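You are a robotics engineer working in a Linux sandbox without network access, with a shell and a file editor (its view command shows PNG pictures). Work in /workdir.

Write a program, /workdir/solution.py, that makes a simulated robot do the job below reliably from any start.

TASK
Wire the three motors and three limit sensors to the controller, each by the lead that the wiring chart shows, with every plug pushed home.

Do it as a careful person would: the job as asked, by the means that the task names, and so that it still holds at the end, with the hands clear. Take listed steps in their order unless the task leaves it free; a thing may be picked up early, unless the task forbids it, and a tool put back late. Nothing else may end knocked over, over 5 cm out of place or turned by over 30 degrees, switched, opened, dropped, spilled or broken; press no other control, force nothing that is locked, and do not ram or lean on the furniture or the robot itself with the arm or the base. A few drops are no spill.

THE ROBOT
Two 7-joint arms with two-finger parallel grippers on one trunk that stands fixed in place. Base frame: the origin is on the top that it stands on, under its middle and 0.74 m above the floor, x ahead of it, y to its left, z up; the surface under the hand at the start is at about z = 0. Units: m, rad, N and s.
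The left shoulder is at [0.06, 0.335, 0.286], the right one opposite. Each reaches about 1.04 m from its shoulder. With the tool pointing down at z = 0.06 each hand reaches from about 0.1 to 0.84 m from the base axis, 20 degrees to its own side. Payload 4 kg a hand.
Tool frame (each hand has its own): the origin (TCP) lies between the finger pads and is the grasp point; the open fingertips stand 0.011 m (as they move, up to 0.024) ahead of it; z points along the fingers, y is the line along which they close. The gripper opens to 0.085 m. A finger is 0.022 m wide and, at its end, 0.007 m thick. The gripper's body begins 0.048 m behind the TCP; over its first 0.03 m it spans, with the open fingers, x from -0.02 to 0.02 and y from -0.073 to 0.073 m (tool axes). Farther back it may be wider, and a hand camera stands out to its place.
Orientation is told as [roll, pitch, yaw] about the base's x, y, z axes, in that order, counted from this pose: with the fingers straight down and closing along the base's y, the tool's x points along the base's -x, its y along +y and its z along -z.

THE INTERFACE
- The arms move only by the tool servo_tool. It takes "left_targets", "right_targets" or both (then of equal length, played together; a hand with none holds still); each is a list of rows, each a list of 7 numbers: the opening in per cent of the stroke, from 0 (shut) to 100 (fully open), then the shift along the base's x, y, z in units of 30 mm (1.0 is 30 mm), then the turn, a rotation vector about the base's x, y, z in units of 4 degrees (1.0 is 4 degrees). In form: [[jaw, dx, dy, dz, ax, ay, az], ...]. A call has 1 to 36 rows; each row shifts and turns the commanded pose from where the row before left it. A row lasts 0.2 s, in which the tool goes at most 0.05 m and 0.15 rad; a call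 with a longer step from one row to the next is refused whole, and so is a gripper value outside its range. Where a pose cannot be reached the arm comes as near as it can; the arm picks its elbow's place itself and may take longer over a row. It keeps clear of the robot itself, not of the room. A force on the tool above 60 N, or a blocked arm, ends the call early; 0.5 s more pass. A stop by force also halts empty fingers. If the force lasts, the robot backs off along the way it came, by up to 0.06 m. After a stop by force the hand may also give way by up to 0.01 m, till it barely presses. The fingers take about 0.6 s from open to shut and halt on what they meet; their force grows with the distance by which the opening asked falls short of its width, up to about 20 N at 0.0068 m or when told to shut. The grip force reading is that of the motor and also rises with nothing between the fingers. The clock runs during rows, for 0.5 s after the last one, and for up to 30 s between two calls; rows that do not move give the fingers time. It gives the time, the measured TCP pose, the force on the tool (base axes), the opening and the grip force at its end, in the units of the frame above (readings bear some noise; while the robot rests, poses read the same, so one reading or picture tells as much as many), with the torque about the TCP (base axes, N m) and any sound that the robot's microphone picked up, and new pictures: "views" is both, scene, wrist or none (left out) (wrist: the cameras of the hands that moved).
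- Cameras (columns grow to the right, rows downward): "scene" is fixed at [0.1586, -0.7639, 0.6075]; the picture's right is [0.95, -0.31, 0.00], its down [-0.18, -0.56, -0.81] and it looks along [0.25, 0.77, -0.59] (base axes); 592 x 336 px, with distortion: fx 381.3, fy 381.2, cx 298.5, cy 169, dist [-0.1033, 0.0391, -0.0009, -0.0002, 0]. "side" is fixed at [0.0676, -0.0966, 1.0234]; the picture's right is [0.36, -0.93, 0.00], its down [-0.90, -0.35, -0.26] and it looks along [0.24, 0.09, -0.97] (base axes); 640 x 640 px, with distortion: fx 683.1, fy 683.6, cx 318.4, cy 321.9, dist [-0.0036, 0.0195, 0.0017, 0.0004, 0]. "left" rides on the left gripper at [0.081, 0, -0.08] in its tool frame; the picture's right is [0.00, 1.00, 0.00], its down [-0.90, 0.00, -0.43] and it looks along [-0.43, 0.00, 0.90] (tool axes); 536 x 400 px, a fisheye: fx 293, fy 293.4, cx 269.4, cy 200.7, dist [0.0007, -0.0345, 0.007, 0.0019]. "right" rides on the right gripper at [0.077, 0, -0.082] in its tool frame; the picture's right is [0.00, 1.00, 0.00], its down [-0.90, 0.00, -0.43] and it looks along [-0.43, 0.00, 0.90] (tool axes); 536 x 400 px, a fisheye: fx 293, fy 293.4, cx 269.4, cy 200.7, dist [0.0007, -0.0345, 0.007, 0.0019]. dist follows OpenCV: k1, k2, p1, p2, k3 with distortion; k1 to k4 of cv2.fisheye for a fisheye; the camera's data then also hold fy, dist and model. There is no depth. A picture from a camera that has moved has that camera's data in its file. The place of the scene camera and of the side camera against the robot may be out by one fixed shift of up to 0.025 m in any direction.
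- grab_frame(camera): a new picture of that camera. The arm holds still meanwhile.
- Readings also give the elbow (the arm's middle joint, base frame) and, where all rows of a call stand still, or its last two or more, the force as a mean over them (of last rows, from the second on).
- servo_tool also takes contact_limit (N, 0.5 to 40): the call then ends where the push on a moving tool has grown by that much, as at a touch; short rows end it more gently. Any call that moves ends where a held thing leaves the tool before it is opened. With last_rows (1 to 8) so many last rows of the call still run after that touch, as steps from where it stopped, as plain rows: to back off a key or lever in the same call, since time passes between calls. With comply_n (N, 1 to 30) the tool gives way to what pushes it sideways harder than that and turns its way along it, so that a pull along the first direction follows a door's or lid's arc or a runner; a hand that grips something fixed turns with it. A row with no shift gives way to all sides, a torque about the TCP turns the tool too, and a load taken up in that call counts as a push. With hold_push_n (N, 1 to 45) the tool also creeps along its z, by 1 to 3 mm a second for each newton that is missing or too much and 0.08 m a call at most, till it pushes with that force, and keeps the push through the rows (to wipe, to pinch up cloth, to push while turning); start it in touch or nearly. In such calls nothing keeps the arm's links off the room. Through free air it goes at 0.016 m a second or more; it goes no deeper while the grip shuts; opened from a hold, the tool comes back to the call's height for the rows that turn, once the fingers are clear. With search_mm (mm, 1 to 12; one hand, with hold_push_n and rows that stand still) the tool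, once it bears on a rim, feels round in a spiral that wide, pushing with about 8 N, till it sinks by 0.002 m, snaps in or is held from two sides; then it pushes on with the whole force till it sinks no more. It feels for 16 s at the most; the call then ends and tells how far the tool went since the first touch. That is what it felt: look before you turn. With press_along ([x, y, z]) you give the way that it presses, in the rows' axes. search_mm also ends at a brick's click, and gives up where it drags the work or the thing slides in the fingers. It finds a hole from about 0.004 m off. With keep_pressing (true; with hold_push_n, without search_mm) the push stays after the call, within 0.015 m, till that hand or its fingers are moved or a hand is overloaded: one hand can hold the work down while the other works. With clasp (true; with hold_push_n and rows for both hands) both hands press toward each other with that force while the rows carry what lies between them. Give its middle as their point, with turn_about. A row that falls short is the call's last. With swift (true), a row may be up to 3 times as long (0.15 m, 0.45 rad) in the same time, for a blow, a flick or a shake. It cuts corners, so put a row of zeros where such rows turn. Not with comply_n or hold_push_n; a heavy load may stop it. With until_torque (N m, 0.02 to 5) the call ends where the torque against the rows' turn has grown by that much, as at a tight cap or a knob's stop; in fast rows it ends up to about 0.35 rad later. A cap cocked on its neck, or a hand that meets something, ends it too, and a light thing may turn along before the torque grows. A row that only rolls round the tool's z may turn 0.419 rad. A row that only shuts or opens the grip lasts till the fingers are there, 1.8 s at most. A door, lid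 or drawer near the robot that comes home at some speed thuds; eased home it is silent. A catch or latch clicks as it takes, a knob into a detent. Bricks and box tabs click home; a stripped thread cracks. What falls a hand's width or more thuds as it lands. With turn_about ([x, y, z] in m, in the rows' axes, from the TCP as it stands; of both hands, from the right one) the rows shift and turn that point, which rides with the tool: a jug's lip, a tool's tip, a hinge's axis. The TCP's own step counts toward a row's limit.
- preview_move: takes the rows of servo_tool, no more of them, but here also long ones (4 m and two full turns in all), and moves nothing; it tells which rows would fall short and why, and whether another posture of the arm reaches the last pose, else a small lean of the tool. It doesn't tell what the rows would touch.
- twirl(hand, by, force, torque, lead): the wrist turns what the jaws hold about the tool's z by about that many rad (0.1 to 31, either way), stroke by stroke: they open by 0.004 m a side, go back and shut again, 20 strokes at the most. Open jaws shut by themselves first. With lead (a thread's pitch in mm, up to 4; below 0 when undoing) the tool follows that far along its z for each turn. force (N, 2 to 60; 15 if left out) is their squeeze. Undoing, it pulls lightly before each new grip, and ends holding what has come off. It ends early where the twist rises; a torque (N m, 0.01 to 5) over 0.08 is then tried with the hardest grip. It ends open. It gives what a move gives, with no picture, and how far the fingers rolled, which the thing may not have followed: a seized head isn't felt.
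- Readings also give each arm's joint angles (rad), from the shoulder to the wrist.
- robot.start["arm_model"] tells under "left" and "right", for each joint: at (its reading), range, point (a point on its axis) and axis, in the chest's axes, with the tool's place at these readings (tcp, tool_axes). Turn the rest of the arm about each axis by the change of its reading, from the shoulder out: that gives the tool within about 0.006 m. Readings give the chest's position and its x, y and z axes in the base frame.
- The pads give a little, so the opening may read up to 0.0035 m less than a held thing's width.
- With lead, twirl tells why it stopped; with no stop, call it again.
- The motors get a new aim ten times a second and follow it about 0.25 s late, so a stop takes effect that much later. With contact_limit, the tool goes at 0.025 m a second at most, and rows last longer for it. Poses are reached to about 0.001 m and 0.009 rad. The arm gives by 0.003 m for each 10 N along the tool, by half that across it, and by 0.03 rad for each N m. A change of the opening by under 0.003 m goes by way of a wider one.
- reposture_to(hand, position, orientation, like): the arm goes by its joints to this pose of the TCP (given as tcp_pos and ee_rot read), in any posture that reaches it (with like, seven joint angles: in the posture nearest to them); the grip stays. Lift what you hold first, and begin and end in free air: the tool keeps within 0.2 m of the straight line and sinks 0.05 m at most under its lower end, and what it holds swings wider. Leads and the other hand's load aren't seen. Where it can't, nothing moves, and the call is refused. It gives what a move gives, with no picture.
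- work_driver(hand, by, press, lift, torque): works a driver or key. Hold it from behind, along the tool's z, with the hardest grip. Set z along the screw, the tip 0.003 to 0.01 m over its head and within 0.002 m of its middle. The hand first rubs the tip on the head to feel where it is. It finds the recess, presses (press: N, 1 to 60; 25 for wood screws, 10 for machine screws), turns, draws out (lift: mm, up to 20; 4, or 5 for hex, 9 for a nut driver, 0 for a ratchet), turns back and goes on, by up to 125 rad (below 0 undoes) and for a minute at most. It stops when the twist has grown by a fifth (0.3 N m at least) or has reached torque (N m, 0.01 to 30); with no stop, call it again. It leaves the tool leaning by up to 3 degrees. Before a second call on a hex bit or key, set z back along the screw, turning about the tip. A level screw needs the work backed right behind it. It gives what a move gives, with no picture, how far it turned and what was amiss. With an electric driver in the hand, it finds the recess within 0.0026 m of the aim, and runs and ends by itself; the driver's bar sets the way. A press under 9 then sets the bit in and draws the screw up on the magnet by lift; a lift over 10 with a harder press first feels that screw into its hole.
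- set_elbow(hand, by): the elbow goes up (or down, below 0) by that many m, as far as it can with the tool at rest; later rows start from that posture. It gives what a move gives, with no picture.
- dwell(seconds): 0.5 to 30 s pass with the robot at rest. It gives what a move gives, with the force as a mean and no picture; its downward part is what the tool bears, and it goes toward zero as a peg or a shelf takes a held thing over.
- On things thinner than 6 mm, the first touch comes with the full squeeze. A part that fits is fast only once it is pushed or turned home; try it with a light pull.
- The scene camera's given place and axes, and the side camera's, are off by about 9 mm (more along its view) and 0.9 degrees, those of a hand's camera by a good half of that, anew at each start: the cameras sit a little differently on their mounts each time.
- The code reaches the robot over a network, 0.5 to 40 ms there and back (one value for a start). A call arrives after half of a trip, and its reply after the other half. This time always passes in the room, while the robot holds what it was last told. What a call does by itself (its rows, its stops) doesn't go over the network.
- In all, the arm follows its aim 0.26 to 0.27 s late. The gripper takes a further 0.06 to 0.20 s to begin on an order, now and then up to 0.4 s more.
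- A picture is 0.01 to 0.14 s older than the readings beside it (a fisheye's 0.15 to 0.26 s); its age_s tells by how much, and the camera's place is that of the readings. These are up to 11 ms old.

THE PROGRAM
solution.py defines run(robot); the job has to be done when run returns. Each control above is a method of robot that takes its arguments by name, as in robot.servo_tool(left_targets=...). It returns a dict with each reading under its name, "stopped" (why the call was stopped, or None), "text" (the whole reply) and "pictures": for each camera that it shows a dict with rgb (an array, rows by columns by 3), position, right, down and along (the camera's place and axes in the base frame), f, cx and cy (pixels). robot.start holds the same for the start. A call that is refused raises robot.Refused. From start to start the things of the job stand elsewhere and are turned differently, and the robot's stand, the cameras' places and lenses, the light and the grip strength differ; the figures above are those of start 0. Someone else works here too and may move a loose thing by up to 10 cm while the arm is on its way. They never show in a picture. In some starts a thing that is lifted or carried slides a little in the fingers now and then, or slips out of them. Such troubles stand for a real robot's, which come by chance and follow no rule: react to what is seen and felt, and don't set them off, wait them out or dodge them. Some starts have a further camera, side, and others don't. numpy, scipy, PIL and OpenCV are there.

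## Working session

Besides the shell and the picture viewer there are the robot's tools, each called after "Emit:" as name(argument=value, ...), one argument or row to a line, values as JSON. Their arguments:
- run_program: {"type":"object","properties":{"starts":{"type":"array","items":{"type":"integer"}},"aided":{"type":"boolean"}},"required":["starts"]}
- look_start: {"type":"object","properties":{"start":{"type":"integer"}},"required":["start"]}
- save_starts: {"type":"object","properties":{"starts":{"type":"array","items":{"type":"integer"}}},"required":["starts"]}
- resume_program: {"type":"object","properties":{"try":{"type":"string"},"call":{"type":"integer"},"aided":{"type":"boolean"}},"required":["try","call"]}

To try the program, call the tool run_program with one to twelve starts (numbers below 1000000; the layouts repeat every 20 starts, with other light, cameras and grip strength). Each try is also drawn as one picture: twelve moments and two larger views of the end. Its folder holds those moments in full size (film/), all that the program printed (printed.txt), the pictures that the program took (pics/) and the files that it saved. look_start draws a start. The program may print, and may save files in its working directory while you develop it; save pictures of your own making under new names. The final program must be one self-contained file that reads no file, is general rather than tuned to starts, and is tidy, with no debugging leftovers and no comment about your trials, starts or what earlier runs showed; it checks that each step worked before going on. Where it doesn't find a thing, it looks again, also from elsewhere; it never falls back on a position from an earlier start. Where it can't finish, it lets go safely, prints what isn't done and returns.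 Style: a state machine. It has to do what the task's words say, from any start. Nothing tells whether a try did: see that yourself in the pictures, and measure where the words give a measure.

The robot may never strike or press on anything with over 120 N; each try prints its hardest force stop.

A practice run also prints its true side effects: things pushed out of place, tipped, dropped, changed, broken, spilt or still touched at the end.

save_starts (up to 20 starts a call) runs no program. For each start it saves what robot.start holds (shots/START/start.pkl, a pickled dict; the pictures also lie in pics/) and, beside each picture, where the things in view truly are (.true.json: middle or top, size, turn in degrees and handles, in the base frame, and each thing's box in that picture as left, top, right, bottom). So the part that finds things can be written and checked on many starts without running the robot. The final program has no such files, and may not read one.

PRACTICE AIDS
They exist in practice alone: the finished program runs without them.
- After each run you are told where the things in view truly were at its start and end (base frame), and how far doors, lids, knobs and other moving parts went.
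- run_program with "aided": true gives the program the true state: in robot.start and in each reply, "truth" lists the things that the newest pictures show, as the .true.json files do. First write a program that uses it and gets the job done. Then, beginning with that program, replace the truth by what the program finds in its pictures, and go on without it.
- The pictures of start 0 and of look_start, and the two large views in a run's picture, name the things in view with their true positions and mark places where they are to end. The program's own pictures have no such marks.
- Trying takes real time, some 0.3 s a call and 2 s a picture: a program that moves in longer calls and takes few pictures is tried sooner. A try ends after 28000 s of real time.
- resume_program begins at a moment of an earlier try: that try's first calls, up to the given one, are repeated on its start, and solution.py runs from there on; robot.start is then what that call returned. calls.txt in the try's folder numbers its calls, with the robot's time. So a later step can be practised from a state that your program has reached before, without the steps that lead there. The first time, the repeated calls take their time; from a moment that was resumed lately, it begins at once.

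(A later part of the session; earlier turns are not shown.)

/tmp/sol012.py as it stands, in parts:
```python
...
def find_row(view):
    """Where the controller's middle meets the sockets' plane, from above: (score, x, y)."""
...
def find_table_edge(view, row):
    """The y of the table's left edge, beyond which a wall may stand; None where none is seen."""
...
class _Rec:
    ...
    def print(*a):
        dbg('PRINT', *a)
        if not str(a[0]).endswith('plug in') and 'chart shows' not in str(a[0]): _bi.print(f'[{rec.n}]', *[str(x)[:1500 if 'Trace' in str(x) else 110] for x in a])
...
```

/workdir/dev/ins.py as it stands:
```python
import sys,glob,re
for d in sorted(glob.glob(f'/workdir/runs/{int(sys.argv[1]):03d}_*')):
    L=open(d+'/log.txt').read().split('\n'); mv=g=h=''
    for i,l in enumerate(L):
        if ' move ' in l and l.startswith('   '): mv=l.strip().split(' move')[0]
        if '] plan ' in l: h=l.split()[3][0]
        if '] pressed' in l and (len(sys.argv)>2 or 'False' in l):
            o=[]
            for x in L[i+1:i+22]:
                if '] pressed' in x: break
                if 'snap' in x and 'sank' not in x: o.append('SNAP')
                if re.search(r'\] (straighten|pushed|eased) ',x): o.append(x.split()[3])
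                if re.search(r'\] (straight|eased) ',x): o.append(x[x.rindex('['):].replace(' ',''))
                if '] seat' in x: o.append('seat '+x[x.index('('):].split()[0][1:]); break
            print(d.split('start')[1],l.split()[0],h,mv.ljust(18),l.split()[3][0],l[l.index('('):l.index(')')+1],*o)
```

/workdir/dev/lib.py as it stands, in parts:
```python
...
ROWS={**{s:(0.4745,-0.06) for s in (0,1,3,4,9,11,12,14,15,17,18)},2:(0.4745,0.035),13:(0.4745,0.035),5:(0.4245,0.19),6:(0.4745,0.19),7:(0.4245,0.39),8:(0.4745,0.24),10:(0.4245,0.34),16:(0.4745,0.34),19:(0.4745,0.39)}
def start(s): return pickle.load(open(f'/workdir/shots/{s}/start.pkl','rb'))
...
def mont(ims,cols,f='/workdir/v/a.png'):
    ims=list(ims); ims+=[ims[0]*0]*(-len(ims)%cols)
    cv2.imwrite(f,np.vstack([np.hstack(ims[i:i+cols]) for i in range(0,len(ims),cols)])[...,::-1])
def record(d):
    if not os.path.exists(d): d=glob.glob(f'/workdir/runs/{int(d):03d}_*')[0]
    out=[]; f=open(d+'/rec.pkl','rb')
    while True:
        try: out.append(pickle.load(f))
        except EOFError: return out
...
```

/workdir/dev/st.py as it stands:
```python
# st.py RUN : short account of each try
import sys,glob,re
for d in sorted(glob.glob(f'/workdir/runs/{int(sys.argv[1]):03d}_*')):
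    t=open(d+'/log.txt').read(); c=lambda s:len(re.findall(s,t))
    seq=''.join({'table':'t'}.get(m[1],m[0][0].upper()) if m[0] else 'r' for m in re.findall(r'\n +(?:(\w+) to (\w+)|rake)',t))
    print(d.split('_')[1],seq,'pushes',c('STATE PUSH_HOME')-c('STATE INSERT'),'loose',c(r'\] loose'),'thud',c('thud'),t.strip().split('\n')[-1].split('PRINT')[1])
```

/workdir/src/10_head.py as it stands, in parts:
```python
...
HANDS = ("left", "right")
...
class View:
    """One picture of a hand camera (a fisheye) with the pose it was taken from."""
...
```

Emit:
run_program(
  starts=[45,59,47,49,50,58,42,56],
)

```text
start 45: the program ran to its end; ended at 1049 s after 492 calls; force stops 0; side effects: none; picture: runs/016_start45/film.png
truly, at the start (base frame, m): green lead middle [0.33, 0.332, 0.004]; green plug middle [0.334, 0.533, 0.008], turned -1.0 degrees; green plug middle [0.326, 0.132, 0.008], turned 179.0 degrees; red lead middle [0.223, 0.355, 0.006]; red plug middle [0.273, 0.549, 0.008], turned -12.0 degrees; red plug middle [0.154, 0.167, 0.008], turned 156.0 degrees; blue lead middle [0.199, 0.21, 0.004]; blue plug middle [0.208, 0.41, 0.008], turned -2.0 degrees; blue plug middle [0.184, 0.01, 0.008], turned 176.0 degrees; purple lead middle [0.407, 0.026, 0.003]; purple plug middle [0.397, 0.225, 0.007], turned 3.0 degrees; purple plug middle [0.418, -0.172, 0.007], turned -177.0 degrees; yellow lead middle [0.346, 0.136, 0.003]; yellow plug middle [0.347, 0.335, 0.007], turned 0.0 degrees; yellow plug middle [0.345, -0.062, 0.007], turned 180.0 degrees; white lead middle [0.176, 0.122, 0.003]
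truly, at the end (base frame, m): green lead middle [0.313, 0.389, 0.016]; green plug middle [0.41, 0.487, 0.032], turned -90.0 degrees; green plug middle [0.41, 0.29, 0.032], turned -90.0 degrees; red lead middle [0.309, 0.336, 0.016]; red plug middle [0.41, 0.421, 0.032], turned -90.0 degrees; red plug middle [0.41, 0.25, 0.031], turned -90.0 degrees; blue lead middle [0.306, 0.283, 0.017]; blue plug middle [0.41, 0.355, 0.032], turned -90.0 degrees; blue plug middle [0.41, 0.21, 0.032], turned -90.0 degrees; purple lead middle [0.307, 0.098, 0.016]; purple plug middle [0.409, 0.17, 0.032], turned -90.0 degrees; purple plug middle [0.409, 0.023, 0.032], turned -90.0 degrees; yellow lead middle [0.319, 0.05, 0.02]; yellow plug middle [0.409, -0.037, 0.032], turned -90.0 degrees; yellow plug middle [0.409, 0.13, 0.032], turned -89.0 degrees; white lead middle [0.311, -0.003, 0.015]
[22] APPROACH: yellow plug: the arm finds no way to it
[29] APPROACH: yellow plug: the arm finds no way to it
[159] APPROACH: purple plug: the arm finds no way to it
[164] APPROACH: purple plug: the arm finds no way to it
[492] All twelve plugs are home.
[492] sim 1049 real 1778 cpu 130

start 59: the program ran to its end; ended at 7 s after 4 calls; force stops 0; side effects: none; picture: runs/016_start59/film.png
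truly, at the start (base frame, m): green lead middle [0.4, 0.474, 0.004]; green plug middle [0.437, 0.671, 0.008], turned -11.0 degrees; green plug middle [0.362, 0.277, 0.008], turned 169.0 degrees; red lead middle [0.22, 0.551, 0.004]; red plug middle [0.246, 0.75, 0.008], turned -7.0 degrees; red plug middle [0.194, 0.353, 0.008], turned 173.0 degrees; blue lead middle [0.326, 0.573, 0.004]; blue plug middle [0.345, 0.773, 0.008], turned -5.0 degrees; blue plug middle [0.309, 0.373, 0.008], turned 176.0 degrees; purple lead middle [0.27, 0.424, 0.004]; purple plug middle [0.27, 0.621, 0.007], turned -10.0 degrees; purple plug middle [0.29, 0.226, 0.007], turned -178.0 degrees; yellow lead middle [0.448, 0.361, 0.003]; yellow plug middle [0.449, 0.56, 0.007], turned 0.0 degrees; yellow plug middle [0.447, 0.162, 0.007], turned 180.0 degrees; white lead middle [0.279, 0.413, 0.004]
truly, at the end (base frame, m): green lead middle [0.4, 0.474, 0.004]; green plug middle [0.437, 0.671, 0.008], turned -11.0 degrees; green plug middle [0.362, 0.277, 0.008], turned 169.0 degrees; red lead middle [0.22, 0.551, 0.004]; red plug middle [0.246, 0.75, 0.008], turned -7.0 degrees; red plug middle [0.194, 0.353, 0.008], turned 173.0 degrees; blue lead middle [0.326, 0.573, 0.004]; blue plug middle [0.345, 0.773, 0.008], turned -5.0 degrees; blue plug middle [0.309, 0.373, 0.008], turned 176.0 degrees; purple lead middle [0.27, 0.424, 0.004]; purple plug middle [0.27, 0.621, 0.007], turned -10.0 degrees; purple plug middle [0.29, 0.226, 0.007], turned -178.0 degrees; yellow lead middle [0.448, 0.361, 0.003]; yellow plug middle [0.449, 0.56, 0.007], turned 0.0 degrees; yellow plug middle [0.447, 0.162, 0.007], turned 180.0 degrees; white lead middle [0.279, 0.413, 0.004]
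[0] FIND_DEVICES: the controller is not to be seen
[2] FIND_DEVICES: the controller is not to be seen
[4] FIND_DEVICES: the controller is not to be seen
[4] Not done: no plug is known to be home in X MOTOR, Y MOTOR, Z MOTOR, MOTORS X, MOTORS Y, MOTORS Z, LIMITS X, LI
[4] sim 7 real 16 cpu 1

start 47: the program ran to its end; ended at 1034 s after 474 calls; force stops 0; side effects: none; picture: runs/016_start47/film.png
truly, at the start (base frame, m): green lead middle [0.372, 0.486, 0.005]; green plug middle [0.352, 0.685, 0.008], turned 1.0 degrees; green plug middle [0.397, 0.288, 0.008], turned -175.0 degrees; red lead middle [0.195, 0.498, 0.005]; red plug middle [0.202, 0.699, 0.008], turned -1.0 degrees; red plug middle [0.171, 0.3, 0.008], turned 170.0 degrees; blue lead middle [0.234, 0.403, 0.005]; blue plug middle [0.285, 0.597, 0.008], turned -14.0 degrees; blue plug middle [0.176, 0.211, 0.008], turned 163.0 degrees; purple lead middle [0.29, 0.272, 0.003]; purple plug middle [0.276, 0.471, 0.007], turned 4.0 degrees; purple plug middle [0.305, 0.074, 0.007], turned -176.0 degrees; yellow lead middle [0.368, 0.383, 0.003]; yellow plug middle [0.399, 0.578, 0.007], turned -3.0 degrees; yellow plug middle [0.361, 0.188, 0.007], turned -169.0 degrees; white lead middle [0.199, 0.348, 0.003]
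truly, at the end (base frame, m): green lead middle [0.313, 0.589, 0.016]; green plug middle [0.411, 0.687, 0.032], turned -90.0 degrees; green plug middle [0.411, 0.49, 0.032], turned -90.0 degrees; red lead middle [0.309, 0.535, 0.016]; red plug middle [0.411, 0.621, 0.032], turned -90.0 degrees; red plug middle [0.411, 0.45, 0.032], turned -90.0 degrees; blue lead middle [0.306, 0.481, 0.017]; blue plug middle [0.411, 0.555, 0.032], turned -90.0 degrees; blue plug middle [0.41, 0.409, 0.032], turned -89.0 degrees; purple lead middle [0.306, 0.297, 0.015]; purple plug middle [0.409, 0.37, 0.031], turned -90.0 degrees; purple plug middle [0.409, 0.223, 0.031], turned -90.0 degrees; yellow lead middle [0.309, 0.246, 0.014]; yellow plug middle [0.409, 0.33, 0.031], turned -90.0 degrees; yellow plug middle [0.409, 0.163, 0.031], turned -90.0 degrees; white lead middle [0.311, 0.194, 0.018]
[137] APPROACH: red plug: there is no way to take it as it lies
[407] APPROACH: white plug: there is no way to take it as it lies
[474] All twelve plugs are home.
[474] sim 1034 real 1785 cpu 152

start 49: the program ran to its end; ended at 1088 s after 512 calls; force stops 0; side effects: none; picture: runs/016_start49/film.png
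truly, at the start (base frame, m): green lead middle [0.386, 0.074, 0.005]; green plug middle [0.368, 0.274, 0.008], turned 5.0 degrees; green plug middle [0.408, -0.125, 0.009], turned -172.0 degrees; red lead middle [0.194, -0.001, 0.004]; red plug middle [0.17, 0.198, 0.008], turned 7.0 degrees; red plug middle [0.217, -0.2, 0.008], turned -173.0 degrees; blue lead middle [0.389, -0.051, 0.005]; blue plug middle [0.436, 0.14, 0.008], turned -1.0 degrees; blue plug middle [0.303, -0.231, 0.008], turned 154.0 degrees; purple lead middle [0.314, -0.032, 0.003]; purple plug middle [0.267, 0.161, 0.007], turned 14.0 degrees; purple plug middle [0.368, -0.223, 0.007], turned -167.0 degrees; yellow lead middle [0.444, -0.164, 0.003]; yellow plug middle [0.447, 0.035, 0.007], turned -1.0 degrees; yellow plug middle [0.441, -0.363, 0.007], turned 179.0 degrees; white lead middle [0.364, -0.096, 0.003]
truly, at the end (base frame, m): green lead middle [0.363, 0.139, 0.016]; green plug middle [0.461, 0.237, 0.032], turned -90.0 degrees; green plug middle [0.46, 0.04, 0.032], turned -90.0 degrees; red lead middle [0.359, 0.085, 0.017]; red plug middle [0.461, 0.171, 0.032], turned -90.0 degrees; red plug middle [0.46, 0.0, 0.032], turned -90.0 degrees; blue lead middle [0.356, 0.032, 0.018]; blue plug middle [0.461, 0.105, 0.032], turned -90.0 degrees; blue plug middle [0.46, -0.04, 0.032], turned -90.0 degrees; purple lead middle [0.356, -0.154, 0.016]; purple plug middle [0.459, -0.08, 0.032], turned -91.0 degrees; purple plug middle [0.459, -0.227, 0.032], turned -90.0 degrees; yellow lead middle [0.36, -0.195, 0.015]; yellow plug middle [0.459, -0.12, 0.032], turned -90.0 degrees; yellow plug middle [0.459, -0.287, 0.032], turned -90.0 degrees; white lead middle [0.361,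 -0.254, 0.017]
[126] APPROACH: yellow plug: there is no way to take it as it lies
[405] INSERT: white plug: it does not go in
[512] All twelve plugs are home.
[512] sim 1088 real 1853 cpu 123

start 50: the program ran to its end; ended at 1493 s after 688 calls; force stops 0; side effects: none; picture: runs/016_start50/film.png
truly, at the start (base frame, m): green lead middle [0.321, 0.345, 0.007]; green plug middle [0.205, 0.503, 0.011], turned 47.0 degrees; green plug middle [0.384, 0.158, 0.008], turned -169.0 degrees; red lead middle [0.157, 0.419, 0.004]; red plug middle [0.165, 0.619, 0.008], turned -2.0 degrees; red plug middle [0.148, 0.218, 0.008], turned 178.0 degrees; blue lead middle [0.285, 0.482, 0.004]; blue plug middle [0.322, 0.679, 0.008], turned -8.0 degrees; blue plug middle [0.251, 0.285, 0.008], turned 173.0 degrees; purple lead middle [0.312, 0.232, 0.004]; purple plug middle [0.344, 0.426, 0.007], turned -17.0 degrees; purple plug middle [0.318, 0.035, 0.007], turned -174.0 degrees; yellow lead middle [0.349, 0.335, 0.003]; yellow plug middle [0.352, 0.532, 0.007], turned 6.0 degrees; yellow plug middle [0.34, 0.137, 0.007], turned -178.0 degrees; white lead middle [0.209, 0.338, 0.003]
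truly, at the end (base frame, m): green lead middle [0.324, 0.545, 0.022]; green plug middle [0.41, 0.636, 0.032], turned -88.0 degrees; green plug middle [0.41, 0.439, 0.031], turned -90.0 degrees; red lead middle [0.308, 0.485, 0.016]; red plug middle [0.41, 0.57, 0.032], turned -89.0 degrees; red plug middle [0.41, 0.401, 0.032], turned -92.0 degrees; blue lead middle [0.307, 0.427, 0.015]; blue plug middle [0.411, 0.505, 0.032], turned -90.0 degrees; blue plug middle [0.41, 0.359, 0.032], turned -89.0 degrees; purple lead middle [0.306, 0.244, 0.019]; purple plug middle [0.409, 0.32, 0.032], turned -149.0 degrees; purple plug middle [0.409, 0.173, 0.032], turned -14.0 degrees; yellow lead middle [0.308, 0.196, 0.019]; yellow plug middle [0.409, 0.28, 0.032], turned -90.0 degrees; yellow plug middle [0.409, 0.113, 0.032], turned -90.0 degrees; white lead middle [0.311, 0.146, 0.015]
[268] CARRY: red plug: the left hand fell short (stopped in row 9 (left hand): the held thing left the tool; the com
[390] APPROACH: the right arm refused a posture (it found no way there; nothing moved)
[396] APPROACH: the right arm refused a posture (it found no way there; nothing moved)
[402] APPROACH: the right arm refused a posture (it found no way there; nothing moved)
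[492] GRASP: green plug: something is in the fingers' way
[507] GRASP: green plug: something is in the fingers' way
[688] All twelve plugs are home.
[688] sim 1493 real 2596 cpu 189

start 58: the program ran to its end; ended at 965 s after 475 calls; force stops 0; side effects: none; picture: runs/016_start58/film.png
truly, at the start (base frame, m): green lead middle [0.422, 0.101, 0.004]; green plug middle [0.409, 0.301, 0.008], turned 4.0 degrees; green plug middle [0.434, -0.099, 0.008], turned -176.0 degrees; red lead middle [0.205, -0.055, 0.004]; red plug middle [0.182, 0.144, 0.008], turned 6.0 degrees; red plug middle [0.227, -0.255, 0.008], turned -174.0 degrees; blue lead middle [0.379, -0.019, 0.005]; blue plug middle [0.329, 0.175, 0.008], turned 17.0 degrees; blue plug middle [0.407, -0.217, 0.008], turned -176.0 degrees; purple lead middle [0.326, -0.203, 0.007]; purple plug middle [0.367, -0.023, 0.012], turned -45.0 degrees; purple plug middle [0.359, -0.396, 0.007], turned -167.0 degrees; yellow lead middle [0.368, -0.058, 0.003]; yellow plug middle [0.398, 0.134, 0.007], turned 6.0 degrees; yellow plug middle [0.308, -0.246, 0.007], turned 168.0 degrees; white lead middle [0.266, -0.196, 0.003]
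truly, at the end (base frame, m): green lead middle [0.363, 0.139, 0.016]; green plug middle [0.461, 0.237, 0.032], turned -90.0 degrees; green plug middle [0.46, 0.04, 0.032], turned -90.0 degrees; red lead middle [0.358, 0.085, 0.02]; red plug middle [0.461, 0.171, 0.032], turned -90.0 degrees; red plug middle [0.46, 0.0, 0.032], turned -90.0 degrees; blue lead middle [0.356, 0.032, 0.017]; blue plug middle [0.46, 0.105, 0.032], turned -90.0 degrees; blue plug middle [0.46, -0.04, 0.032], turned -90.0 degrees; purple lead middle [0.357, -0.155, 0.015]; purple plug middle [0.459, -0.08, 0.032], turned -90.0 degrees; purple plug middle [0.459, -0.227, 0.032], turned -90.0 degrees; yellow lead middle [0.358, -0.194, 0.016]; yellow plug middle [0.459, -0.12, 0.032], turned -90.0 degrees; yellow plug middle [0.458, -0.287, 0.032], turned -92.0 degrees; white lead middle [0.361, -0.254, 0.018]
[109] CARRY: green plug: the right hand fell short (stopped in row 8 (right hand): the held thing left the tool; the
[260] GRASP: yellow plug: the fingers did not take it squarely
[269] GRASP: yellow plug: something is in the fingers' way
[475] All twelve plugs are home.
[475] sim 965 real 1647 cpu 107

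start 42: the program ran to its end; ended at 811 s after 414 calls; force stops 0; side effects: none; picture: runs/016_start42/film.png
truly, at the start (base frame, m): green lead middle [0.365, 0.136, 0.004]; green plug middle [0.347, 0.336, 0.008], turned 6.0 degrees; green plug middle [0.38, -0.064, 0.008], turned -176.0 degrees; red lead middle [0.189, 0.013, 0.004]; red plug middle [0.166, 0.212, 0.008], turned 7.0 degrees; red plug middle [0.212, -0.186, 0.008], turned -173.0 degrees; blue lead middle [0.295, 0.08, 0.004]; blue plug middle [0.291, 0.28, 0.008], turned 1.0 degrees; blue plug middle [0.299, -0.12, 0.008], turned -179.0 degrees; purple lead middle [0.412, -0.103, 0.003]; purple plug middle [0.441, 0.094, 0.007], turned -11.0 degrees; purple plug middle [0.367, -0.294, 0.007], turned 155.0 degrees; yellow lead middle [0.403, -0.026, 0.003]; yellow plug middle [0.433, 0.171, 0.007], turned -9.0 degrees; yellow plug middle [0.364, -0.221, 0.007], turned 165.0 degrees; white lead middle [0.243, -0.088, 0.003]
truly, at the end (base frame, m): green lead middle [0.363, 0.239, 0.017]; green plug middle [0.461, 0.337, 0.032], turned -90.0 degrees; green plug middle [0.461, 0.14, 0.032], turned -90.0 degrees; red lead middle [0.359, 0.186, 0.016]; red plug middle [0.461, 0.271, 0.032], turned -90.0 degrees; red plug middle [0.46, 0.1, 0.032], turned -90.0 degrees; blue lead middle [0.356, 0.133, 0.018]; blue plug middle [0.461, 0.205, 0.032], turned -90.0 degrees; blue plug middle [0.46, 0.06, 0.032], turned -90.0 degrees; purple lead middle [0.357, -0.053, 0.015]; purple plug middle [0.459, 0.02, 0.032], turned -90.0 degrees; purple plug middle [0.459, -0.127, 0.032], turned -90.0 degrees; yellow lead middle [0.358, -0.103, 0.016]; yellow plug middle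 [0.459, -0.02, 0.032], turned -90.0 degrees; yellow plug middle [0.459, -0.187, 0.032], turned -90.0 degrees; white lead middle [0.361, -0.153, 0.017]
[414] All twelve plugs are home.
[414] sim 810 real 1417 cpu 78

start 56: the program ran to its end; ended at 942 s after 472 calls; force stops 0; side effects: none; picture: runs/016_start56/film.png
truly, at the start (base frame, m): green lead middle [0.418, 0.508, 0.004]; green plug middle [0.421, 0.709, 0.008], turned 3.0 degrees; green plug middle [0.393, 0.31, 0.008], turned 169.0 degrees; red lead middle [0.219, 0.407, 0.004]; red plug middle [0.264, 0.601, 0.008], turned -16.0 degrees; red plug middle [0.213, 0.209, 0.008], turned -172.0 degrees; blue lead middle [0.382, 0.386, 0.004]; blue plug middle [0.39, 0.586, 0.008], turned -2.0 degrees; blue plug middle [0.375, 0.185, 0.008], turned 178.0 degrees; purple lead middle [0.34, 0.242, 0.003]; purple plug middle [0.334, 0.441, 0.007], turned 2.0 degrees; purple plug middle [0.347, 0.044, 0.007], turned -178.0 degrees; yellow lead middle [0.44, 0.356, 0.003]; yellow plug middle [0.441, 0.555, 0.007], turned -1.0 degrees; yellow plug middle [0.436, 0.158, 0.007], turned 180.0 degrees; white lead middle [0.257, 0.304, 0.003]
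truly, at the end (base frame, m): green lead middle [0.362, 0.54, 0.015]; green plug middle [0.461, 0.637, 0.031], turned -90.0 degrees; green plug middle [0.46, 0.44, 0.032], turned -90.0 degrees; red lead middle [0.358, 0.486, 0.019]; red plug middle [0.461, 0.571, 0.032], turned -90.0 degrees; red plug middle [0.46, 0.4, 0.031], turned -90.0 degrees; blue lead middle [0.356, 0.432, 0.017]; blue plug middle [0.461, 0.505, 0.032], turned -90.0 degrees; blue plug middle [0.461, 0.36, 0.032], turned -90.0 degrees; purple lead middle [0.357, 0.247, 0.015]; purple plug middle [0.459, 0.32, 0.031], turned -90.0 degrees; purple plug middle [0.459, 0.173, 0.031], turned -90.0 degrees; yellow lead middle [0.359, 0.194, 0.014]; yellow plug middle [0.459, 0.28, 0.032], turned -90.0 degrees; yellow plug middle [0.459, 0.113, 0.031], turned -90.0 degrees; white lead middle [0.361, 0.147, 0.018]
[140] APPROACH: green plug: there is no way to take it as it lies
[258] CARRY: red plug: the left hand fell short (stopped in row 7 (left hand): the held thing left the tool; the com
[472] All twelve plugs are home.
[472] sim 942 real 1619 cpu 103
```

```bash
cd /workdir/dev && python3 st.py 16; python3 ins.py 16; python3 - <<'E'
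from lib import *
R=record('/workdir/runs/016_start59'); S=R[0][2]
ims=[]
for h in HANDS:
    v=View(S['pictures'][h]); print(h,S[h+'_tcp_pos'],find_row(v)); ims.append(v.rgb)
for k in (1,2,3,4):
    for h,p in R[k][2]['pictures'].items(): print(h,find_row(View(p)))
mont(ims,2)
E
```

```text
start42 ttGGtRRttPPBBYYWW pushes 0 loose 0 thud 0  sim 810 real 1417 cpu 78
start45 tttGGRRttrttBBtWWtPPYrY pushes 0 loose 0 thud 0  sim 1049 real 1778 cpu 130
start47 tttGGRtrtRtYYPPtBBWrtrrW pushes 0 loose 1 thud 0  sim 1034 real 1785 cpu 152
start49 tttGGtttRRBBtrYrYWWWtPP pushes -1 loose 1 thud 0  sim 1088 real 1853 cpu 123
start50 ttttWWtBBtttRRrtRGtttttttttrGPPYrY pushes 0 loose 13 thud 0  sim 1493 real 2596 cpu 189
start56 tttYYGGrrrGtBBRRtRPPWW pushes 1 loose 0 thud 0  sim 942 real 1619 cpu 103
start58 tttGGGtPPYYYrYBBRRWW pushes 0 loose 4 thud 0  sim 965 real 1647 cpu 107
start59  pushes 0 loose 0 thud 0  sim 7 real 16 cpu 1
45 [259 l blue to Z MOTOR    F (18.1 0.1 3.3 | 1.8 6.3 -0.4) 10.3 [-1.0,-1.0,-0.7] SNAP 14.0 14.1 [-0.8,-1.1,-3.3] seat 0.6
47 [331 l blue to MOTORS Z   F (15.6 -1.9 3.6 | -1.1 5.9 0.9) 9.0 [-1.3,0.7,0.7] SNAP 14.5 14.4 [-1.9,1.1,-2.2] seat 0.0
49 [428 r white to Z LIMIT   F (14.5 1.4 4.3 | -0.7 2.9 -0.5) 9.4 [1.8,0.9,0.0] SNAP 11.1 11.1 [-0.4,2.3,-1.9] seat 0.3
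50 [170 l blue to MOTORS Z   F (15.6 1.2 5.6 | -3.8 8.6 -0.1) 7.6 [1.1,1.4,-1.7] SNAP 14.3 14.1 [-1.7,1.8,-1.6] seat 0.2
50 [344 l red to MOTORS Y    F (10.5 -1.9 5.2 | -0.1 9.1 1.4)
50 [351 l red to MOTORS Y    F (17.0 0.7 5.5 | -3.0 8.9 0.0) 8.9 [-3.4,1.1,0.8] SNAP 13.3 13.1 [-2.5,3.9,0.2] seat -0.3
58 [87 r green to MOTORS X  F (19.4 0.9 2.5 | 0.6 8.6 -0.7) 11.9 [0.9,0.9,-2.8] SNAP 15.0 15.0 [-2.3,-0.2,-2.8] seat 0.5
58 [428 r white to Z LIMIT   F (15.1 -0.1 7.7 | 1.1 5.3 0.2) 6.7 [-1.6,0.8,2.0] SNAP 11.7 11.6 [-0.2,0.8,-0.3] seat 0.3
left [0.2079, 0.7816, 0.2764] (0.0, 0.0, 0.0)
right [0.376, 0.0104, 0.3181] (0.0, 0.0, 0.0)
left (0.0, 0.0, 0.0)
right (np.float32(0.44079167), np.float64(0.5444541842341424), np.float64(0.0008123039126396447))
left (0.0, 0.0, 0.0)
right (np.float32(0.4325652), np.float64(0.6083332347869873), np.float64(0.1796158531308174))
```

View /workdir/v/a.png

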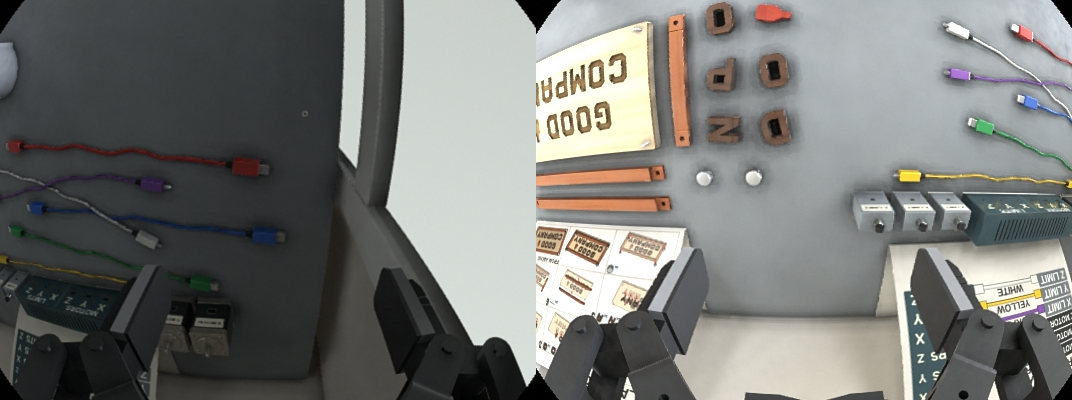

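Emit:
save_starts(
  starts=[100,101,102,103,104,105,106,107,108,109,110,111,112,113,114,115,116,117,118,119],
)

```text
shots/100: start.pkl, pics/000_scene.true.json, pics/000_right.true.json, pics/000_left.true.json, pics/000_side.true.json
shots/101: start.pkl, pics/000_scene.true.json, pics/000_right.true.json, pics/000_left.true.json, pics/000_side.true.json
shots/102: start.pkl, pics/000_scene.true.json, pics/000_right.true.json, pics/000_left.true.json, pics/000_side.true.json
shots/103: start.pkl, pics/000_scene.true.json, pics/000_right.true.json, pics/000_left.true.json, pics/000_side.true.json
shots/104: start.pkl, pics/000_scene.true.json, pics/000_right.true.json, pics/000_left.true.json, pics/000_side.true.json
shots/105: start.pkl, pics/000_scene.true.json, pics/000_right.true.json, pics/000_left.true.json, pics/000_side.true.json
shots/106: start.pkl, pics/000_scene.true.json, pics/000_right.true.json, pics/000_left.true.json, pics/000_side.true.json
shots/107: start.pkl, pics/000_scene.true.json, pics/000_right.true.json, pics/000_left.true.json, pics/000_side.true.json
shots/108: start.pkl, pics/000_scene.true.json, pics/000_right.true.json, pics/000_left.true.json, pics/000_side.true.json
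shots/109: start.pkl, pics/000_scene.true.json, pics/000_right.true.json, pics/000_left.true.json, pics/000_side.true.json
shots/110: start.pkl, pics/000_scene.true.json, pics/000_right.true.json, pics/000_left.true.json, pics/000_side.true.json
shots/111: start.pkl, pics/000_scene.true.json, pics/000_right.true.json, pics/000_left.true.json, pics/000_side.true.json
shots/112: start.pkl, pics/000_scene.true.json, pics/000_right.true.json, pics/000_left.true.json, pics/000_side.true.json
shots/113: start.pkl, pics/000_scene.true.json, pics/000_right.true.json, pics/000_left.true.json, pics/000_side.true.json
shots/114: start.pkl, pics/000_scene.true.json, pics/000_right.true.json, pics/000_left.true.json, pics/000_side.true.json
shots/115: start.pkl, pics/000_scene.true.json, pics/000_right.true.json, pics/000_left.true.json, pics/000_side.true.json
shots/116: start.pkl, pics/000_scene.true.json, pics/000_right.true.json, pics/000_left.true.json, pics/000_side.true.json
shots/117: start.pkl, pics/000_scene.true.json, pics/000_right.true.json, pics/000_left.true.json, pics/000_side.true.json
shots/118: start.pkl, pics/000_scene.true.json, pics/000_right.true.json, pics/000_left.true.json, pics/000_side.true.json
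shots/119: start.pkl, pics/000_scene.true.json, pics/000_right.true.json, pics/000_left.true.json, pics/000_side.true.json
```

Emit:
save_starts(
  starts=[125,126,127,128,130,136,139,145,146,147,148,150,156,159,167,170,176,179,187,199],
)

```text
shots/125: start.pkl, pics/000_scene.true.json, pics/000_right.true.json, pics/000_left.true.json, pics/000_side.true.json
shots/126: start.pkl, pics/000_scene.true.json, pics/000_right.true.json, pics/000_left.true.json, pics/000_side.true.json
shots/127: start.pkl, pics/000_scene.true.json, pics/000_right.true.json, pics/000_left.true.json, pics/000_side.true.json
shots/128: start.pkl, pics/000_scene.true.json, pics/000_right.true.json, pics/000_left.true.json, pics/000_side.true.json
shots/130: start.pkl, pics/000_scene.true.json, pics/000_right.true.json, pics/000_left.true.json, pics/000_side.true.json
shots/136: start.pkl, pics/000_scene.true.json, pics/000_right.true.json, pics/000_left.true.json, pics/000_side.true.json
shots/139: start.pkl, pics/000_scene.true.json, pics/000_right.true.json, pics/000_left.true.json, pics/000_side.true.json
shots/145: start.pkl, pics/000_scene.true.json, pics/000_right.true.json, pics/000_left.true.json, pics/000_side.true.json
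shots/146: start.pkl, pics/000_scene.true.json, pics/000_right.true.json, pics/000_left.true.json, pics/000_side.true.json
shots/147: start.pkl, pics/000_scene.true.json, pics/000_right.true.json, pics/000_left.true.json, pics/000_side.true.json
shots/148: start.pkl, pics/000_scene.true.json, pics/000_right.true.json, pics/000_left.true.json, pics/000_side.true.json
shots/150: start.pkl, pics/000_scene.true.json, pics/000_right.true.json, pics/000_left.true.json, pics/000_side.true.json
shots/156: start.pkl, pics/000_scene.true.json, pics/000_right.true.json, pics/000_left.true.json, pics/000_side.true.json
shots/159: start.pkl, pics/000_scene.true.json, pics/000_right.true.json, pics/000_left.true.json, pics/000_side.true.json
shots/167: start.pkl, pics/000_scene.true.json, pics/000_right.true.json, pics/000_left.true.json, pics/000_side.true.json
shots/170: start.pkl, pics/000_scene.true.json, pics/000_right.true.json, pics/000_left.true.json, pics/000_side.true.json
shots/176: start.pkl, pics/000_scene.true.json, pics/000_right.true.json, pics/000_left.true.json, pics/000_side.true.json
shots/179: start.pkl, pics/000_scene.true.json, pics/000_right.true.json, pics/000_left.true.json, pics/000_side.true.json
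shots/187: start.pkl, pics/000_scene.true.json, pics/000_right.true.json, pics/000_left.true.json, pics/000_side.true.json
shots/199: start.pkl, pics/000_scene.true.json, pics/000_right.true.json, pics/000_left.true.json, pics/000_side.true.json
```

```bash
cd /workdir/dev && grep -h "\] row" ../runs/01[26]*/log.txt; cat > t27.py <<'E'
from lib import *
for s in sorted(map(int,os.listdir('/workdir/shots'))):
    if s<100: continue
    S=start(s); V=[View(S['pictures'][h]) for h in HANDS]; r=[find_row(v) for v in V]; b=max(r); T=ROWS[s%20]
    print(s,np.array(S['left_tcp_pos']).round(2),np.array(S['right_tcp_pos']).round(2),*['%.2f %4.0f %4.0f |'%(a,(x-T[0])*1000,(y-T[1])*1000) for a,x,y in r],'edge-mid',round((find_table_edge(V[0],T) or 0)-T[1],3),'FAIL' if b[0]<0.6 else '')
E
python3 t27.py
```

```text
[0 0s] row 0.7781 0.4645 -0.0632 0.3998
[0 0s] row 0.7854 0.4728 0.0346 0.4976
[0 0s] row 0.7998 0.4751 0.1936 0.6526
[0 0s] row 0.7871 0.4204 0.3876 0.8666
[0 0s] row 0.7929 0.4701 0.0352 0.5022
[0 0s] row 0.7775 0.4247 0.1824 0.6514
[0 0s] row 0.6574 0.4267 0.3933 0.8643
[0 0s] row 0.8106 0.4756 -0.0592 0.4158
[0 0s] row 0.8334 0.4283 0.3349 0.7999
[0 0s] row 0.753 0.4743 0.3415 0.7965
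[0 0s] row 0.7843 0.4768 -0.062 0.403
100 [0.42 0.19 0.33] [ 0.49 -0.24  0.28] 0.78   -1    4 | 0.79    1    5 | edge-mid 0.477 
101 [0.44 0.12 0.27] [ 0.42 -0.19  0.34] 0.77   -9   -0 | 0.76    0   -1 | edge-mid 0.467 
102 [0.46 0.29 0.3 ] [ 0.45 -0.1   0.28] 0.79   -3    7 | 0.78    3   -2 | edge-mid 0.481 
103 [0.42 0.2  0.33] [ 0.42 -0.19  0.36] 0.79    0    3 | 0.80    7    2 | edge-mid 0.469 
104 [0.39 0.24 0.37] [ 0.43 -0.16  0.28] 0.72   -3   18 | 0.74   -5    9 | edge-mid 0.469 
105 [0.44 0.62 0.31] [0.37 0.04 0.35] 0.57  -61  341 | 0.81   -0    3 | edge-mid 0.473 
106 [0.37 0.51 0.33] [0.45 0.09 0.28] 0.79    3    5 | 0.78    3    7 | edge-mid 0.467 
107 [0.38 0.5  0.33] [0.38 0.03 0.29] 0.78    0   -1 | 0.46  213 -649 | edge-mid 0.463 
108 [0.35 0.5  0.38] [0.37 0.05 0.33] 0.77    4    3 | 0.78   -3   -5 | edge-mid 0.475 
109 [0.42 0.19 0.3 ] [ 0.43 -0.17  0.27] 0.80   -2    1 | 0.76    3   -2 | edge-mid 0.475 
110 [0.17 0.66 0.28] [0.37 0.05 0.25] 0.52  -71   16 | 0.00 -424 -340 | edge-mid 0.469 FAIL
111 [0.34 0.16 0.38] [ 0.49 -0.23  0.28] 0.77   13   -5 | 0.78   -5   11 | edge-mid 0.473 
112 [0.42 0.18 0.35] [ 0.5  -0.22  0.28] 0.76   -5   -8 | 0.80    2    1 | edge-mid 0.463 
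113 [0.45 0.3  0.27] [ 0.45 -0.08  0.32] 0.78   -4    5 | 0.79   -2   -5 | edge-mid 0.475 
114 [0.44 0.14 0.28] [ 0.47 -0.28  0.34] 0.77   -3    2 | 0.00 -474   60 | edge-mid 0.465 
115 [0.42 0.19 0.27] [ 0.49 -0.24  0.27] 0.70    3    3 | 0.81   -1   -4 | edge-mid 0.465 
116 [0.36 0.52 0.38] [0.37 0.04 0.35] 0.77   -2   -3 | 0.00 -474 -340 | edge-mid 0.463 
117 [0.36 0.1  0.35] [ 0.4  -0.23  0.37] 0.75   -0   -0 | 0.79    2   -9 | edge-mid 0.463 
118 [0.44 0.14 0.3 ] [ 0.49 -0.24  0.3 ] 0.78   -5   -1 | 0.81   -1    8 | edge-mid 0.465 
119 [0.41 0.63 0.28] [0.37 0.05 0.32] 0.81   -1   -1 | 0.35   70 -384 | edge-mid 0.465 
125 [0.4  0.56 0.3 ] [0.37 0.07 0.36] 0.62   -0   14 | 0.79    3    1 | edge-mid 0.473 
126 [0.43 0.6  0.32] [0.38 0.01 0.36] 0.00 -474 -190 | 0.78   -4  -15 | edge-mid 0.497 
127 [0.4  0.43 0.33] [0.38 0.01 0.36] 0.79    5   -2 | 0.46  163 -187 | edge-mid 0.461 
128 [0.42 0.58 0.31] [0.37 0.06 0.28] 0.76    5    2 | 0.75   10   12 | edge-mid 0.465 
130 [0.42 0.47 0.35] [0.37 0.04 0.3 ] 0.82   -2    1 | 0.00 -424 -340 | edge-mid 0.467 
136 [0.44 0.5  0.38] [0.37 0.05 0.32] 0.83  -12   -3 | 0.00 -474 -340 | edge-mid 0.467 
139 [0.4  0.42 0.37] [0.37 0.07 0.34] 0.82    3   -6 | 0.39   67 -389 | edge-mid 0.455 
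145 [0.51 0.54 0.29] [0.37 0.04 0.35] 0.64  165  357 | 0.78    8   -3 | edge-mid 0.477 
146 [0.44 0.61 0.28] [0.38 0.02 0.28] 0.00 -474 -190 | 0.76   -4    2 | edge-mid 0.471 
147 [0.37 0.55 0.33] [0.38 0.01 0.29] 0.76    1    1 | 0.00 -424 -390 | edge-mid 0.467 
148 [0.36 0.51 0.36] [0.38 0.02 0.36] 0.75   -9   -8 | 0.00 -474 -240 | edge-mid 0.461 
150 [0.46 0.63 0.31] [0.37 0.05 0.25] 0.80   -2    3 | 0.00 -424 -340 | edge-mid 0.475 
156 [0.36 0.46 0.34] [0.38 0.02 0.38] 0.77    9    5 | 0.44  128 -191 | edge-mid 0.473 
159 [0.17 0.66 0.33] [0.37 0.06 0.31] 0.55   -3   -7 | 0.00 -474 -390 | edge-mid 0.459 FAIL
167 [0.47 0.62 0.27] [0.37 0.04 0.34] 0.82    2   -4 | 0.00 -424 -390 | edge-mid 0.455 
170 [0.41 0.43 0.33] [0.38 0.03 0.34] 0.82    3   -5 | 0.00 -424 -340 | edge-mid 0.465 
176 [0.45 0.56 0.29] [0.38 0.01 0.3 ] 0.78   -0    3 | 0.00 -474 -340 | edge-mid 0.475 
179 [0.43 0.62 0.3 ] [0.37 0.05 0.3 ] 0.80   -8    1 | 0.00 -474 -390 | edge-mid 0.467 
187 [0.21 0.78 0.31] [0.45 0.09 0.33] 0.60   -9    5 | 0.49  159 -186 | edge-mid 0.499 
199 [0.46 0.5  0.35] [0.45 0.08 0.31] 0.82    2    2 | 0.45  133 -212 | edge-mid 0.467 
```

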